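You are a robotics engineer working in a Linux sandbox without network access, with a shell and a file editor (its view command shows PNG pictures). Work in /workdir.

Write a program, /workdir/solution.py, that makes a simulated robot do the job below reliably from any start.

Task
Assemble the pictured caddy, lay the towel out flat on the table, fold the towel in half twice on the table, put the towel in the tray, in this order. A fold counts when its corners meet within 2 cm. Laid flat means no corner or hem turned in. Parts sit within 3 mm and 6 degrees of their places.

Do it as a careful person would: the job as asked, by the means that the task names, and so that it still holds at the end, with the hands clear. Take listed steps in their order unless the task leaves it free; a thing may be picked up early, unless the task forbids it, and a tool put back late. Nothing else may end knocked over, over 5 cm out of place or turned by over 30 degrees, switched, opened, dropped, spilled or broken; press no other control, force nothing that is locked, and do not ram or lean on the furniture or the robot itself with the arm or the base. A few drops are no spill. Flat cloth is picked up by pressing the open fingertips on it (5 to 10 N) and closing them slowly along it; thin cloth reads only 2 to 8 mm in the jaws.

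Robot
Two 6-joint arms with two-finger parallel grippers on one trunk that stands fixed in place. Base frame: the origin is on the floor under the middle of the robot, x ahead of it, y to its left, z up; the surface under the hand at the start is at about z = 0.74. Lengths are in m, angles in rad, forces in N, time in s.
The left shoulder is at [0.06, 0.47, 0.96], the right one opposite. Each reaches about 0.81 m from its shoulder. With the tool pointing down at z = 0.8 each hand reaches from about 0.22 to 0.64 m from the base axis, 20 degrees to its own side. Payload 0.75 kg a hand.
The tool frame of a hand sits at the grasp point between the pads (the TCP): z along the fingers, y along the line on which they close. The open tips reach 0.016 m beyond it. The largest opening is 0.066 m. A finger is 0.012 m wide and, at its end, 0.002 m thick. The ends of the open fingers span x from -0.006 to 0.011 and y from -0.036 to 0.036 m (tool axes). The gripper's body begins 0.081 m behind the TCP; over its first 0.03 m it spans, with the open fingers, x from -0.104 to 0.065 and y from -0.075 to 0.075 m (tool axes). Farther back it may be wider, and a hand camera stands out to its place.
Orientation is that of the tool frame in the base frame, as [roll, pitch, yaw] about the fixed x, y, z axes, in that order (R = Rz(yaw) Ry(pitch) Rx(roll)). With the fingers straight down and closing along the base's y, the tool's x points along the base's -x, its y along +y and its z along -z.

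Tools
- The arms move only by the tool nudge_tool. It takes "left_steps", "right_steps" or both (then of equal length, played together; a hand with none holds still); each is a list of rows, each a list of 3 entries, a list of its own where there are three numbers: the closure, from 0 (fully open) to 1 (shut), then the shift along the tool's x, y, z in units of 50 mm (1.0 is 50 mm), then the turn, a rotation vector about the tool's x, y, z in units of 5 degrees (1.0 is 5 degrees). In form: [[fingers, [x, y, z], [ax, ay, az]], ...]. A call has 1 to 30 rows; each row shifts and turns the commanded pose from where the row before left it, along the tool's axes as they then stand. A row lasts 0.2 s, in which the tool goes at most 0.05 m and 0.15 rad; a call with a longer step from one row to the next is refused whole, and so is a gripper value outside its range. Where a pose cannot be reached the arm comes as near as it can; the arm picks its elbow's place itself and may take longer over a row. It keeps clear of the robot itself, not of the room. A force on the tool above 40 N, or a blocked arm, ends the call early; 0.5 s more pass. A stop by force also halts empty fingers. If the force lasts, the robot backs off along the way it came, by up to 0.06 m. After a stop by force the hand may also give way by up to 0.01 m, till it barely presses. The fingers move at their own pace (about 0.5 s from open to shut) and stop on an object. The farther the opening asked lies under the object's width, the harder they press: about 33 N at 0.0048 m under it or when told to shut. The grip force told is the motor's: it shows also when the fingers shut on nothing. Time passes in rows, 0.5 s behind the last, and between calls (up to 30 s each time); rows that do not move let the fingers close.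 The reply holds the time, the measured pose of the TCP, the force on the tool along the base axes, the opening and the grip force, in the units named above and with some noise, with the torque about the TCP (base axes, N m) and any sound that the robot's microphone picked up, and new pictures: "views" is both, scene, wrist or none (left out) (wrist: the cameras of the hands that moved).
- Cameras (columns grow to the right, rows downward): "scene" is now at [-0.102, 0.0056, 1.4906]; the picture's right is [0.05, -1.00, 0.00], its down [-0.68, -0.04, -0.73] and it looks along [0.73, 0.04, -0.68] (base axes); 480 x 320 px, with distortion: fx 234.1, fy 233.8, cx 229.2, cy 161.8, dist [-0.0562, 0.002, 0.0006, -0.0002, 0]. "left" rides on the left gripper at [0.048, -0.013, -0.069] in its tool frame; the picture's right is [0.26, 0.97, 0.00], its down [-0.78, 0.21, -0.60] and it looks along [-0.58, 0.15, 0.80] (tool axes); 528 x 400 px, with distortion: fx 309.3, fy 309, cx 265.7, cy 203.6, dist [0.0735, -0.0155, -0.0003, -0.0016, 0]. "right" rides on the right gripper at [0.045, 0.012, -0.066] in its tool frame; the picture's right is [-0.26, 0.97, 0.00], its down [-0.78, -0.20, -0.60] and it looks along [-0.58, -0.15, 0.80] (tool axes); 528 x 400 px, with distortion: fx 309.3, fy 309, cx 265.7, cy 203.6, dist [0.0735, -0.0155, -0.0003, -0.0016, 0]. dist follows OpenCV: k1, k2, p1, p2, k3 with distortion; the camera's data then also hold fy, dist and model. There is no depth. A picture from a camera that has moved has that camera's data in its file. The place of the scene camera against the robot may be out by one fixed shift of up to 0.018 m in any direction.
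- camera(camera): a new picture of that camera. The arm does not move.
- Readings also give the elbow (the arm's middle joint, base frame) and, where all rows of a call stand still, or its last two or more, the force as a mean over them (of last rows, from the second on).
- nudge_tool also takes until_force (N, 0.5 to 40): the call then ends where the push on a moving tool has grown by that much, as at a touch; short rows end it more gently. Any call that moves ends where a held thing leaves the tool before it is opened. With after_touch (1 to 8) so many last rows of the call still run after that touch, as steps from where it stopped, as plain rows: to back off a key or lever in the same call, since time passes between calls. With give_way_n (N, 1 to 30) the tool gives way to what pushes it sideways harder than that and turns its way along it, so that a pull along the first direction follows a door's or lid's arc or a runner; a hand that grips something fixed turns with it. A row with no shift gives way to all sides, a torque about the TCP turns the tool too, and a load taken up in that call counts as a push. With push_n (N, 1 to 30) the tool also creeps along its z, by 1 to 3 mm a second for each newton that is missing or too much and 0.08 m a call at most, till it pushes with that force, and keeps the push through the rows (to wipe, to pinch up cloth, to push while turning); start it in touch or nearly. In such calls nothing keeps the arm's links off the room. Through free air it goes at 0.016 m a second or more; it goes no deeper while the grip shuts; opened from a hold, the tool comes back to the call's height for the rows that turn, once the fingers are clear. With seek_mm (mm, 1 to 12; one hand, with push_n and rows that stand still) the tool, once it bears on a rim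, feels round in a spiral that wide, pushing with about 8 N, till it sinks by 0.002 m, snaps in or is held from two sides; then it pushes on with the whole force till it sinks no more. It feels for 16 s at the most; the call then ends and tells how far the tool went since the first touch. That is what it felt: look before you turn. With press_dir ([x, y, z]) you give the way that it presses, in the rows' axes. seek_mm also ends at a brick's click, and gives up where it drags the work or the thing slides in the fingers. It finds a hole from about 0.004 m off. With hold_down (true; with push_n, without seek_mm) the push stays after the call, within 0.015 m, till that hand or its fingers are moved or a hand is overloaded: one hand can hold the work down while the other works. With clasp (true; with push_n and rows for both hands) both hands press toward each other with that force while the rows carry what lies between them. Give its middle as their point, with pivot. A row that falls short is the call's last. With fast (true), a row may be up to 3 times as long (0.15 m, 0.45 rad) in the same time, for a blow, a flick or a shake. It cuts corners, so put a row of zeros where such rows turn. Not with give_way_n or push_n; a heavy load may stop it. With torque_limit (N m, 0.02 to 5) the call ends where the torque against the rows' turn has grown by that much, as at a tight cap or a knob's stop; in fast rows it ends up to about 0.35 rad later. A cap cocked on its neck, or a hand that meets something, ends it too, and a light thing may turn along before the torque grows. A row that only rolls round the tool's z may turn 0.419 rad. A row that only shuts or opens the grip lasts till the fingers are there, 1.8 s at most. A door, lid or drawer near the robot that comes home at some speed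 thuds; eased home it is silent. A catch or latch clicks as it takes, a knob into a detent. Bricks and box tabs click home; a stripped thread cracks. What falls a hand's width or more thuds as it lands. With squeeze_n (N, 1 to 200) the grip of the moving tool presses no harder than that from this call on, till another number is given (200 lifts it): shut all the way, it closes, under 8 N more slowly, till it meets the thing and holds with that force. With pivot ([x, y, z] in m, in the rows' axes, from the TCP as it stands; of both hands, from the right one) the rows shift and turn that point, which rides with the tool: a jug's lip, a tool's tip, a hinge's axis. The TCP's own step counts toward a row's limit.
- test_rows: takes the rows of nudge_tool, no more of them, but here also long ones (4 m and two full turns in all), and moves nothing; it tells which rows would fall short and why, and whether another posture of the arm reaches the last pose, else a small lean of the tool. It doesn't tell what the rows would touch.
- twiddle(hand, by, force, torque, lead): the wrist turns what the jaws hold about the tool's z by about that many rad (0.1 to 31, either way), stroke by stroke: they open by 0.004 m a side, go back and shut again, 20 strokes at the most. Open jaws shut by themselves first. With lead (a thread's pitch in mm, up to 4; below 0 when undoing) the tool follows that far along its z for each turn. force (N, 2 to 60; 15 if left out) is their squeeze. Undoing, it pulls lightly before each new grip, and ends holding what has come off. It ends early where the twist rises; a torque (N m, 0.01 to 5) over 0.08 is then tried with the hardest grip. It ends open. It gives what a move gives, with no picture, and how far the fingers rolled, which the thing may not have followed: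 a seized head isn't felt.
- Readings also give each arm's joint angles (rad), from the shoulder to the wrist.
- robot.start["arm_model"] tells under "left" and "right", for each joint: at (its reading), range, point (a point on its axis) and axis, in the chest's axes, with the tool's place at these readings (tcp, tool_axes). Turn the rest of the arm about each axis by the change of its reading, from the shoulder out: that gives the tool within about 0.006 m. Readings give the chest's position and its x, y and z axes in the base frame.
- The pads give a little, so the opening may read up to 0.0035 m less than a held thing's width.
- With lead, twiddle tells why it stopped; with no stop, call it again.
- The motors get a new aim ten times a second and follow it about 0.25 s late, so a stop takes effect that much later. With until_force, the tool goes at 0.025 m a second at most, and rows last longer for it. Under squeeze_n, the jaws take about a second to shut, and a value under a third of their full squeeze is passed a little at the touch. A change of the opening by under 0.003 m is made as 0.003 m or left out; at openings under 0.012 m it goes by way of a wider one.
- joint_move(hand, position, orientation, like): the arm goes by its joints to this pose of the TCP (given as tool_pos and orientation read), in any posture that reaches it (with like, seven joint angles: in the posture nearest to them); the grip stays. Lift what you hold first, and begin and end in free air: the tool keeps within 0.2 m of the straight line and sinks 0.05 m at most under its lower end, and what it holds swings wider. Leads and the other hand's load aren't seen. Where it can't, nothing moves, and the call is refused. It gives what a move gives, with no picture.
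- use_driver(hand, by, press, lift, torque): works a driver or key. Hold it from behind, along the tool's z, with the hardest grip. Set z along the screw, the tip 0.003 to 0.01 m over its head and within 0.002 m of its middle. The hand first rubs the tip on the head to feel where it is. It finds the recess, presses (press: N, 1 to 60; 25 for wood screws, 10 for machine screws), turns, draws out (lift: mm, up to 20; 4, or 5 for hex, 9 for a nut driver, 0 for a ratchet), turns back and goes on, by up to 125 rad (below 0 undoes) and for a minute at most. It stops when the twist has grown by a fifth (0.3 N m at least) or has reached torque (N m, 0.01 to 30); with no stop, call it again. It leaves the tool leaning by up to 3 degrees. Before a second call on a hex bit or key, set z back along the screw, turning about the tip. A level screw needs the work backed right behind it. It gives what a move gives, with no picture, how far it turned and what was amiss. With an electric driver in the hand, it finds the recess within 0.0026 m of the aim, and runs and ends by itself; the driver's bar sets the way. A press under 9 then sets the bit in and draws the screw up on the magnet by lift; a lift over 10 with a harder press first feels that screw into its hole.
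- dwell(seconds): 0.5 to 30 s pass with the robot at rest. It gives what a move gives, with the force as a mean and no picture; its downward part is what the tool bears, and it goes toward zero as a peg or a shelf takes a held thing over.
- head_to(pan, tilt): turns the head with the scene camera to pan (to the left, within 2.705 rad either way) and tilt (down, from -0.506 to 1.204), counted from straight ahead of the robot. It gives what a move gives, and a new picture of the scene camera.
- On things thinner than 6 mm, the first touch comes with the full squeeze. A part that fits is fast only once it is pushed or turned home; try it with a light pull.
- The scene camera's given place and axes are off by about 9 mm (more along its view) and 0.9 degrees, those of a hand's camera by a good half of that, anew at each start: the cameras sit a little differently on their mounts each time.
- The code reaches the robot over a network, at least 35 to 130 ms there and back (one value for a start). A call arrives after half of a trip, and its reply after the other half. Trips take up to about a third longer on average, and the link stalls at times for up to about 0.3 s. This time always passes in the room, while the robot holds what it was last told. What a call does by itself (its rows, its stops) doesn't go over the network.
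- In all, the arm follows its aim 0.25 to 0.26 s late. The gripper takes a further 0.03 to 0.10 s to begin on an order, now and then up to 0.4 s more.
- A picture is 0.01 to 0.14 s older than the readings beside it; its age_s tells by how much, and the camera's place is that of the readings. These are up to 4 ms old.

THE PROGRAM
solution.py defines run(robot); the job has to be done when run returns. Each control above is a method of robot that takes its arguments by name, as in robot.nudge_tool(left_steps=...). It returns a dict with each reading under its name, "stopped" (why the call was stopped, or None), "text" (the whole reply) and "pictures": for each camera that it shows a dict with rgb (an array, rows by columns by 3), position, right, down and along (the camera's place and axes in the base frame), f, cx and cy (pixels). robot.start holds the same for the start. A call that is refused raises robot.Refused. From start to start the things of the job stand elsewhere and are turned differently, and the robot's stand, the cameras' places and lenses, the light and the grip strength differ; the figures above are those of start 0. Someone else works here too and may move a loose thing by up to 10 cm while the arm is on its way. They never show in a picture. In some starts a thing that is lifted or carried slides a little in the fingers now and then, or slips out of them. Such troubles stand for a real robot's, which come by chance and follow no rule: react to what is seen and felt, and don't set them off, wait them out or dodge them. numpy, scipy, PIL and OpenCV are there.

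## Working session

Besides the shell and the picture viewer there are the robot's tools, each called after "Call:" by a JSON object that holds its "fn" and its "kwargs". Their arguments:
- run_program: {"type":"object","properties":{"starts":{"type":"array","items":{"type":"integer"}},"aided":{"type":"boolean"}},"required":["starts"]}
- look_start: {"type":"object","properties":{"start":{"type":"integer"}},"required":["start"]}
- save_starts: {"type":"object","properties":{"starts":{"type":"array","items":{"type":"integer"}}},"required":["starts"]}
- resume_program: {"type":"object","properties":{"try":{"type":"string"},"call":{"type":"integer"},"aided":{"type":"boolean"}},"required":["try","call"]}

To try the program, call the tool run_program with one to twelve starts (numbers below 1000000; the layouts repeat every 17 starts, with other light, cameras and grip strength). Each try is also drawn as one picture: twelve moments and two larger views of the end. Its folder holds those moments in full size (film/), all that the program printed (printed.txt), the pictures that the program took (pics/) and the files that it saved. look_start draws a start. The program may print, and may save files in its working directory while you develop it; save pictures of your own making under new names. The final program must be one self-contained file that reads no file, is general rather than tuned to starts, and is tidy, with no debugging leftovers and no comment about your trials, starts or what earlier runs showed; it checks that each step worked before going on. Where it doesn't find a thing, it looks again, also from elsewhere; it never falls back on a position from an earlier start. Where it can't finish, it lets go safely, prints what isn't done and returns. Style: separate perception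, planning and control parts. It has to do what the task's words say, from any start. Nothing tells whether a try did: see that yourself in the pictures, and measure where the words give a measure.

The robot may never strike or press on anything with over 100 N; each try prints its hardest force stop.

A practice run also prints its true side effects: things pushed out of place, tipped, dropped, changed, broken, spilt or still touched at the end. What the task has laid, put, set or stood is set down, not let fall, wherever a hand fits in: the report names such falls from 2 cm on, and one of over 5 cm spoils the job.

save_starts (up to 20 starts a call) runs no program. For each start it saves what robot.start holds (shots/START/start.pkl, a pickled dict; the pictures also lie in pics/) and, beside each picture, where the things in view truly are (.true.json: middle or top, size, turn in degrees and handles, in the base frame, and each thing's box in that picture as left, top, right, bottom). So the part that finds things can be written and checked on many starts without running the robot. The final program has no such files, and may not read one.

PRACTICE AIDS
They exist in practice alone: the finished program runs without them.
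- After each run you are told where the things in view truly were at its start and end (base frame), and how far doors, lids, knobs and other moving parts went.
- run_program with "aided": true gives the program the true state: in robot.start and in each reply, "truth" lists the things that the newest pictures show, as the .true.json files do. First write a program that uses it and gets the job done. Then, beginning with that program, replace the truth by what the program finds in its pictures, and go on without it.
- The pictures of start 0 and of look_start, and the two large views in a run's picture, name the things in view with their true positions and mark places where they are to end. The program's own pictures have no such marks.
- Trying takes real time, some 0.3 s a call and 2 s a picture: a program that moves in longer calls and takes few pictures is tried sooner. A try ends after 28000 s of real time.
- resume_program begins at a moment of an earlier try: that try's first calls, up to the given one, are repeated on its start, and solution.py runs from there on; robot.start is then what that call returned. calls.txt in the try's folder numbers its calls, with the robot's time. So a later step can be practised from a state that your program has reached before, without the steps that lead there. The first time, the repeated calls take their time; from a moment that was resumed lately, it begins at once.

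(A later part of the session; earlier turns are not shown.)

Call:
{"fn": "run_program", "kwargs": {"aided": true, "starts": [0,1,2,4,6,10,15,16,26,14,20,21]}}

```text
start 0: the program ran to its end; ended at 1068 s after 438 calls; force stops 1, the hardest at 40 N; side effects: tea towel is still touched; picture: runs/063_start0/film.png
truly, at the start (base frame, m): sink caddy middle [0.32, -0.445, 0.751], turned -92.0 degrees; soap grid middle [0.445, -0.431, 0.758], turned -84.0 degrees; brush cup middle [0.457, -0.567, 0.773], turned 96.0 degrees; olive soap middle [0.575, -0.41, 0.76], turned -93.0 degrees; pot brush middle [0.642, -0.639, 0.756], turned 52.0 degrees; towel middle [0.507, 0.237, 0.761], its own corners [[0.552, 0.225, 0.741], [0.433, 0.115, 0.752], [0.53, 0.194, 0.797], [0.53, 0.418, 0.741]], 25% lying open; table top [0.645, -0.41, 0.74], turned 90.0 degrees; towel tray top [0.474, -0.194, 0.744], turned -96.0 degrees; tray middle [0.474, -0.194, 0.754], turned -96.0 degrees; yellow soap board middle [0.496, -0.469, 0.744], turned -84.0 degrees
truly, at the end (base frame, m): sink caddy middle [0.32, -0.445, 0.751], turned -92.0 degrees; soap grid middle [0.445, -0.431, 0.758], turned -84.0 degrees; brush cup middle [0.457, -0.567, 0.773], turned 96.0 degrees; olive soap middle [0.575, -0.41, 0.76], turned -93.0 degrees; pot brush middle [0.642, -0.639, 0.756], turned 52.0 degrees; towel middle [0.353, 0.186, 1.093], its own corners [[0.428, 0.167, 0.841], [0.26, 0.162, 0.955], [0.387, 0.134, 1.292], [0.332, 0.169, 1.038]], 10% lying open; table top [0.645, -0.41, 0.74], turned 90.0 degrees; towel tray top [0.471, -0.194, 0.744], turned -95.0 degrees
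EXC RuntimeError('time limit')

start 1: the program ran to its end; ended at 1167 s after 491 calls; force stops 0; side effects: none; picture: runs/063_start1/film.png
truly, at the start (base frame, m): sink caddy middle [0.382, -0.482, 0.751], turned 73.0 degrees; soap grid middle [0.548, -0.432, 0.758], turned -6.0 degrees; brush cup middle [0.506, -0.5, 0.773], turned -93.0 degrees; olive soap middle [0.642, -0.377, 0.76], turned 99.0 degrees; pot brush middle [0.578, -0.516, 0.79], turned 177.0 degrees; towel middle [0.515, 0.301, 0.762], its own corners [[0.542, 0.238, 0.745], [0.424, 0.237, 0.741], [0.56, 0.283, 0.781], [0.676, 0.394, 0.741]], 25% lying open; table top [0.695, -0.36, 0.74], turned 90.0 degrees; towel tray top [0.542, -0.145, 0.744], turned -77.0 degrees; tray middle [0.542, -0.145, 0.754], turned -77.0 degrees; yellow soap board middle [0.556, -0.445, 0.744], turned -93.0 degrees
truly, at the end (base frame, m): sink caddy middle [0.382, -0.482, 0.751], turned 73.0 degrees; soap grid middle [0.548, -0.432, 0.758], turned -6.0 degrees; brush cup middle [0.506, -0.5, 0.773], turned -93.0 degrees; olive soap middle [0.642, -0.377, 0.76], turned 99.0 degrees; pot brush middle [0.578, -0.516, 0.79], turned 177.0 degrees; towel middle [0.551, 0.107, 0.745], its own corners [[0.321, 0.029, 0.752], [0.319, 0.033, 0.748], [0.787, 0.036, 0.742], [0.771, 0.04, 0.753]], 48% lying open; table top [0.695, -0.36, 0.74], turned 90.0 degrees; towel tray top [0.542, -0.145, 0.744], turned -77.0 degrees
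EXC RuntimeError('time limit')

start 2: the program ran to its end; ended at 654 s after 1248 calls; force stops 0; side effects: tea towel on the floor; picture: runs/063_start2/film.png
truly, at the start (base frame, m): sink caddy middle [0.326, -0.555, 0.751], turned 109.0 degrees; soap grid middle [0.405, -0.396, 0.754], turned 16.0 degrees; brush cup middle [0.578, -0.541, 0.773], turned -121.0 degrees; olive soap middle [0.581, -0.392, 0.76], turned -74.0 degrees; pot brush middle [0.642, -0.472, 0.776], turned -90.0 degrees; towel middle [0.513, 0.254, 0.763], its own corners [[0.561, 0.186, 0.749], [0.472, 0.136, 0.742], [0.566, 0.244, 0.769], [0.57, 0.442, 0.741]], 24% lying open; table top [0.645, -0.41, 0.74], turned 90.0 degrees; towel tray top [0.425, -0.187, 0.744], turned -89.0 degrees; tray middle [0.425, -0.187, 0.754], turned -89.0 degrees; yellow soap board middle [0.505, -0.465, 0.744], turned -90.0 degrees
truly, at the end (base frame, m): sink caddy middle [0.326, -0.555, 0.751], turned 109.0 degrees; soap grid middle [0.405, -0.396, 0.754], turned 16.0 degrees; brush cup middle [0.578, -0.541, 0.773], turned -121.0 degrees; olive soap middle [0.581, -0.392, 0.76], turned -74.0 degrees; pot brush middle [0.642, -0.472, 0.776], turned -90.0 degrees; towel middle [0.22, 0.0, 0.061], its own corners [[0.15, -0.007, 0.061], [0.329, 0.049, 0.001], [0.174, -0.034, 0.09], [0.273, -0.062, 0.008]], 18% lying open; table top [0.645, -0.41, 0.74], turned 90.0 degrees; towel tray top [0.425, -0.187, 0.744], turned -89.0 degrees
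EXC RuntimeError('time limit')

start 4: the program ran to its end; ended at 1194 s after 474 calls; force stops 1, the hardest at 40 N; side effects: tea towel is still touched; picture: runs/063_start4/film.png
truly, at the start (base frame, m): sink caddy middle [0.333, -0.363, 0.751], turned 102.0 degrees; soap grid middle [0.458, -0.322, 0.758], turned -90.0 degrees; brush cup middle [0.45, -0.456, 0.773], turned -23.0 degrees; olive soap middle [0.586, -0.308, 0.76], turned -123.0 degrees; pot brush middle [0.528, -0.546, 0.756], turned -11.0 degrees; towel middle [0.501, 0.383, 0.759], its own corners [[0.552, 0.311, 0.741], [0.409, 0.309, 0.741], [0.432, 0.451, 0.741], [0.635, 0.516, 0.741]], 30% lying open; table top [0.645, -0.31, 0.74], turned 90.0 degrees; towel tray top [0.431, -0.082, 0.744], turned -83.0 degrees; tray middle [0.431, -0.082, 0.754], turned -83.0 degrees
truly, at the end (base frame, m): sink caddy middle [0.333, -0.363, 0.751], turned 102.0 degrees; soap grid middle [0.458, -0.322, 0.758], turned -90.0 degrees; brush cup middle [0.45, -0.456, 0.773], turned -23.0 degrees; olive soap middle [0.586, -0.308, 0.76], turned -123.0 degrees; pot brush middle [0.528, -0.546, 0.756], turned -11.0 degrees; towel middle [0.43, 0.312, 0.759], its own corners [[0.459, 0.245, 0.741], [0.608, 0.386, 0.803], [0.289, 0.388, 0.741], [0.378, 0.133, 0.741]], 30% lying open; table top [0.645, -0.31, 0.74], turned 90.0 degrees; towel tray top [0.418, -0.078, 0.744], turned -80.0 degrees
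EXC RuntimeError('time limit')

start 6: the program ran to its end; ended at 1140 s after 495 calls; force stops 0; side effects: tea towel is still touched; picture: runs/063_start6/film.png
truly, at the start (base frame, m): sink caddy middle [0.317, -0.466, 0.751], turned -81.0 degrees; soap grid middle [0.451, -0.403, 0.758], turned 10.0 degrees; brush cup middle [0.429, -0.564, 0.773], turned -163.0 degrees; olive soap middle [0.596, -0.431, 0.76], turned -149.0 degrees; pot brush middle [0.595, -0.518, 0.79], turned -54.0 degrees; towel middle [0.482, 0.268, 0.76], its own corners [[0.519, 0.209, 0.76], [0.406, 0.174, 0.741], [0.479, 0.34, 0.772], [0.621, 0.394, 0.741]], 26% lying open; table top [0.645, -0.41, 0.74], turned 90.0 degrees; towel tray top [0.472, -0.21, 0.744], turned -91.0 degrees; tray middle [0.472, -0.21, 0.754], turned -91.0 degrees; yellow soap board middle [0.513, -0.478, 0.744], turned -92.0 degrees
truly, at the end (base frame, m): sink caddy middle [0.317, -0.466, 0.751], turned -81.0 degrees; olive soap middle [0.596, -0.431, 0.76], turned -149.0 degrees; pot brush middle [0.595, -0.518, 0.79], turned -54.0 degrees; towel middle [0.373, 0.21, 0.743], its own corners [[0.429, -0.014, 0.76], [0.445, -0.018, 0.758], [0.458, 0.447, 0.741], [0.444, 0.445, 0.758]], 51% lying open; table top [0.645, -0.41, 0.74], turned 90.0 degrees; towel tray top [0.469, -0.205, 0.744], turned -90.0 degrees; tray middle [0.469, -0.205, 0.754], turned -90.0 degrees
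EXC RuntimeError('time limit')

start 10: the program ran to its end; ended at 1142 s after 468 calls; force stops 1, the hardest at 40 N; side effects: none; picture: runs/063_start10/film.png
truly, at the start (base frame, m): sink caddy middle [0.361, -0.5, 0.751], turned -94.0 degrees; soap grid middle [0.534, -0.374, 0.758], turned -95.0 degrees; brush cup middle [0.526, -0.475, 0.773], turned -95.0 degrees; olive soap middle [0.652, -0.403, 0.76], turned -71.0 degrees; pot brush middle [0.596, -0.495, 0.79], turned 159.0 degrees; towel middle [0.462, 0.334, 0.762], its own corners [[0.503, 0.273, 0.765], [0.393, 0.239, 0.741], [0.53, 0.329, 0.795], [0.546, 0.431, 0.744]], 23% lying open; table top [0.695, -0.36, 0.74], turned 90.0 degrees; towel tray top [0.532, -0.178, 0.744], turned -91.0 degrees; tray middle [0.532, -0.178, 0.754], turned -91.0 degrees; yellow soap board middle [0.577, -0.421, 0.744], turned -95.0 degrees
truly, at the end (base frame, m): sink caddy middle [0.361, -0.5, 0.751], turned -94.0 degrees; soap grid middle [0.534, -0.374, 0.758], turned -95.0 degrees; brush cup middle [0.526, -0.475, 0.773], turned -95.0 degrees; olive soap middle [0.652, -0.403, 0.76], turned -71.0 degrees; pot brush middle [0.596, -0.495, 0.79], turned 159.0 degrees; towel middle [0.417, 0.259, 0.745], its own corners [[0.497, 0.492, 0.748], [0.495, 0.493, 0.746], [0.498, 0.026, 0.741], [0.484, 0.043, 0.752]], 47% lying open; table top [0.695, -0.36, 0.74], turned 90.0 degrees; towel tray top [0.532, -0.178, 0.744], turned -91.0 degrees
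EXC RuntimeError('time limit')

start 15: the program ran to its end; ended at 1255 s after 547 calls; force stops 8, the hardest at 47 N; side effects: none; picture: runs/063_start15/film.png
truly, at the start (base frame, m): sink caddy middle [0.328, -0.628, 0.751], turned -84.0 degrees; soap grid middle [0.471, -0.533, 0.758], turned -93.0 degrees; brush cup middle [0.521, -0.626, 0.773], turned 86.0 degrees; olive soap middle [0.569, -0.514, 0.76], turned 24.0 degrees; pot brush middle [0.597, -0.631, 0.79], turned 121.0 degrees; towel middle [0.404, 0.172, 0.762], its own corners [[0.449, 0.093, 0.744], [0.325, 0.09, 0.741], [0.436, 0.14, 0.768], [0.531, 0.296, 0.741]], 24% lying open; table top [0.645, -0.51, 0.74], turned 90.0 degrees; towel tray top [0.503, -0.298, 0.744], turned -98.0 degrees; tray middle [0.503, -0.298, 0.754], turned -98.0 degrees; yellow soap board middle [0.516, -0.579, 0.744], turned -93.0 degrees
truly, at the end (base frame, m): sink caddy middle [0.328, -0.628, 0.751], turned -84.0 degrees; soap grid middle [0.471, -0.533, 0.758], turned -93.0 degrees; brush cup middle [0.521, -0.626, 0.773], turned 86.0 degrees; olive soap middle [0.569, -0.514, 0.76], turned 24.0 degrees; pot brush middle [0.597, -0.631, 0.79], turned 121.0 degrees; towel middle [0.461, 0.127, 0.741], its own corners [[0.633, -0.107, 0.741], [0.301, -0.112, 0.748], [0.284, 0.358, 0.741], [0.616, 0.367, 0.743]], 100% lying open; table top [0.645, -0.51, 0.74], turned 90.0 degrees; towel tray top [0.503, -0.298, 0.744], turned -98.0 degrees
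EXC RuntimeError('time limit')

start 16: the program ran to its end; ended at 1009 s after 404 calls; force stops 0; side effects: tea towel is still touched; picture: runs/063_start16/film.png
truly, at the start (base frame, m): sink caddy middle [0.383, -0.537, 0.751], turned -97.0 degrees; soap grid middle [0.535, -0.481, 0.758], turned 36.0 degrees; brush cup middle [0.552, -0.614, 0.773], turned 35.0 degrees; olive soap middle [0.654, -0.515, 0.759], turned -35.0 degrees; pot brush middle [0.64, -0.608, 0.79], turned -25.0 degrees; towel middle [0.478, 0.214, 0.762], its own corners [[0.519, 0.147, 0.741], [0.429, 0.088, 0.747], [0.497, 0.245, 0.784], [0.517, 0.39, 0.741]], 24% lying open; table top [0.695, -0.46, 0.74], turned 90.0 degrees; towel tray top [0.498, -0.268, 0.744], turned -97.0 degrees; tray middle [0.498, -0.268, 0.754], turned -97.0 degrees; yellow soap board middle [0.56, -0.532, 0.744], turned -84.0 degrees
truly, at the end (base frame, m): sink caddy middle [0.383, -0.537, 0.751], turned -97.0 degrees; soap grid middle [0.535, -0.481, 0.758], turned 36.0 degrees; brush cup middle [0.552, -0.614, 0.773], turned 35.0 degrees; towel middle [0.508, 0.137, 0.755], its own corners [[0.57, -0.107, 0.85], [0.485, 0.037, 0.756], [0.504, 0.413, 0.743], [0.407, 0.222, 0.745]], 33% lying open; towel tray top [0.498, -0.268, 0.744], turned -97.0 degrees; tray middle [0.498, -0.268, 0.754], turned -97.0 degrees; caddy leaflet middle [0.84, -0.344, 0.873], turned -81.0 degrees; yellow soap board middle [0.56, -0.532, 0.744], turned -84.0 degrees
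EXC RuntimeError('time limit')

start 26: the program ran to its end; ended at 1170 s after 484 calls; force stops 2, the hardest at 47 N; side effects: tea towel is still touched; picture: runs/063_start26/film.png
truly, at the start (base frame, m): sink caddy middle [0.329, -0.448, 0.751], turned -96.0 degrees; soap grid middle [0.435, -0.399, 0.758], turned -9.0 degrees; brush cup middle [0.477, -0.5, 0.773], turned -177.0 degrees; olive soap middle [0.592, -0.353, 0.76], turned 151.0 degrees; pot brush middle [0.684, -0.427, 0.756], turned 66.0 degrees; towel middle [0.465, 0.296, 0.76], its own corners [[0.483, 0.225, 0.741], [0.348, 0.272, 0.744], [0.39, 0.323, 0.762], [0.62, 0.427, 0.741]], 27% lying open; table top [0.645, -0.36, 0.74], turned 90.0 degrees; towel tray top [0.454, -0.139, 0.744], turned -78.0 degrees; tray middle [0.454, -0.139, 0.754], turned -78.0 degrees
truly, at the end (base frame, m): sink caddy middle [0.329, -0.448, 0.751], turned -96.0 degrees; soap grid middle [0.435, -0.399, 0.758], turned -9.0 degrees; brush cup middle [0.477, -0.5, 0.773], turned -177.0 degrees; olive soap middle [0.592, -0.353, 0.76], turned 151.0 degrees; pot brush middle [0.684, -0.427, 0.756], turned 66.0 degrees; towel middle [0.391, 0.124, 0.745], its own corners [[0.457, 0.045, 0.76], [0.477, 0.047, 0.744], [0.488, 0.012, 0.748], [0.494, 0.023, 0.741]], 27% lying open; table top [0.645, -0.36, 0.74], turned 90.0 degrees; towel tray top [0.454, -0.135, 0.744], turned -76.0 degrees; tray middle [0.454, -0.135, 0.754], turned -76.0 degrees
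EXC RuntimeError('time limit')

start 14: the program ran to its end; ended at 1171 s after 469 calls; force stops 0; side effects: tea towel is still touched; picture: runs/063_start14/film.png
truly, at the start (base frame, m): sink caddy middle [0.358, -0.392, 0.751], turned -94.0 degrees; soap grid middle [0.501, -0.366, 0.758], turned 76.0 degrees; brush cup middle [0.479, -0.52, 0.771], turned 132.0 degrees; olive soap middle [0.632, -0.34, 0.76], turned 146.0 degrees; pot brush middle [0.572, -0.473, 0.79], turned 18.0 degrees; towel middle [0.53, 0.299, 0.764], its own corners [[0.599, 0.265, 0.748], [0.493, 0.185, 0.741], [0.514, 0.313, 0.818], [0.562, 0.482, 0.741]], 23% lying open; table top [0.695, -0.36, 0.74], turned 90.0 degrees; towel tray top [0.566, -0.157, 0.744], turned -90.0 degrees; tray middle [0.566, -0.157, 0.754], turned -90.0 degrees; yellow soap board middle [0.555, -0.415, 0.744], turned -90.0 degrees
truly, at the end (base frame, m): sink caddy middle [0.359, -0.391, 0.751], turned -93.0 degrees; soap grid middle [0.361, -0.356, 0.764], turned 87.0 degrees; brush cup middle [0.357, -0.439, 0.779], turned -126.0 degrees; olive soap middle [0.36, -0.357, 0.786], turned -93.0 degrees; pot brush middle [0.354, -0.438, 0.8], turned 27.0 degrees; towel middle [0.53, 0.206, 0.753], its own corners [[0.421, 0.328, 0.743], [0.543, 0.439, 0.741], [0.33, 0.107, 0.744], [0.59, -0.027, 0.812]], 52% lying open; towel tray top [0.567, -0.16, 0.744], turned -90.0 degrees; tray middle [0.567, -0.16, 0.754], turned -90.0 degrees; caddy leaflet middle [0.859, -0.235, 0.873], turned -85.0 degrees; yellow soap board middle [0.555, -0.415, 0.744], turned -90.0 degrees
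EXC RuntimeError('time limit')

start 20: the program ran to its end; ended at 1299 s after 515 calls; force stops 0; side effects: none; picture: runs/063_start20/film.png
truly, at the start (base frame, m): sink caddy middle [0.319, -0.424, 0.751], turned -62.0 degrees; soap grid middle [0.44, -0.306, 0.758], turned 89.0 degrees; brush cup middle [0.454, -0.474, 0.77], turned -71.0 degrees; olive soap middle [0.566, -0.333, 0.76], turned -179.0 degrees; pot brush middle [0.552, -0.405, 0.79], turned 113.0 degrees; towel middle [0.513, 0.357, 0.765], its own corners [[0.578, 0.318, 0.742], [0.455, 0.25, 0.769], [0.497, 0.309, 0.809], [0.583, 0.545, 0.741]], 24% lying open; table top [0.645, -0.31, 0.74], turned 90.0 degrees; towel tray top [0.469, -0.088, 0.744], turned -106.0 degrees; tray middle [0.469, -0.088, 0.754], turned -106.0 degrees; yellow soap board middle [0.505, -0.365, 0.744], turned -90.0 degrees
truly, at the end (base frame, m): sink caddy middle [0.319, -0.424, 0.751], turned -62.0 degrees; soap grid middle [0.305, -0.394, 0.764], turned -62.0 degrees; brush cup middle [0.342, -0.466, 0.779], turned 20.0 degrees; olive soap middle [0.302, -0.393, 0.786], turned 118.0 degrees; pot brush middle [0.339, -0.467, 0.8], turned 110.0 degrees; towel middle [0.421, 0.338, 0.744], its own corners [[0.299, 0.096, 0.742], [0.51, 0.123, 0.753], [0.514, 0.569, 0.761], [0.295, 0.556, 0.752]], 66% lying open; table top [0.645, -0.31, 0.74], turned 90.0 degrees; towel tray top [0.466, -0.09, 0.744], turned -106.0 degrees; tray middle [0.466, -0.09, 0.754], turned -106.0 degrees
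EXC RuntimeError('time limit')

start 21: the program ran to its end; ended at 1274 s after 501 calls; force stops 2, the hardest at 44 N; side effects: tea towel is still touched; picture: runs/063_start21/film.png
truly, at the start (base frame, m): sink caddy middle [0.333, -0.362, 0.751], turned 102.0 degrees; soap grid middle [0.458, -0.322, 0.758], turned -90.0 degrees; brush cup middle [0.45, -0.456, 0.773], turned -23.0 degrees; olive soap middle [0.586, -0.308, 0.76], turned -123.0 degrees; pot brush middle [0.528, -0.546, 0.756], turned -11.0 degrees; towel middle [0.501, 0.384, 0.759], its own corners [[0.552, 0.311, 0.741], [0.409, 0.309, 0.741], [0.432, 0.451, 0.741], [0.635, 0.516, 0.741]], 30% lying open; table top [0.645, -0.31, 0.74], turned 90.0 degrees; towel tray top [0.431, -0.082, 0.744], turned -83.0 degrees; tray middle [0.431, -0.082, 0.754], turned -83.0 degrees; yellow soap board middle [0.505, -0.365, 0.744], turned -90.0 degrees; caddy leaflet middle [0.753, -0.188, 0.873], turned -85.0 degrees
truly, at the end (base frame, m): sink caddy middle [0.333, -0.362, 0.751], turned 102.0 degrees; soap grid middle [0.341, -0.394, 0.764], turned -78.0 degrees; brush cup middle [0.324, -0.314, 0.779], turned 3.0 degrees; olive soap middle [0.34, -0.395, 0.786], turned -78.0 degrees; pot brush middle [0.322, -0.314, 0.8], turned 14.0 degrees; towel middle [0.46, 0.336, 0.756], its own corners [[0.247, 0.344, 0.741], [0.417, 0.341, 0.741], [0.487, 0.24, 0.742], [0.543, 0.305, 0.79]], 26% lying open; table top [0.645, -0.31, 0.74], turned 90.0 degrees; towel tray top [0.431, -0.077, 0.744], turned -82.0 degrees; tray middle [0.431, -0.077, 0.754], turned -82.0 degrees
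EXC RuntimeError('time limit')
```

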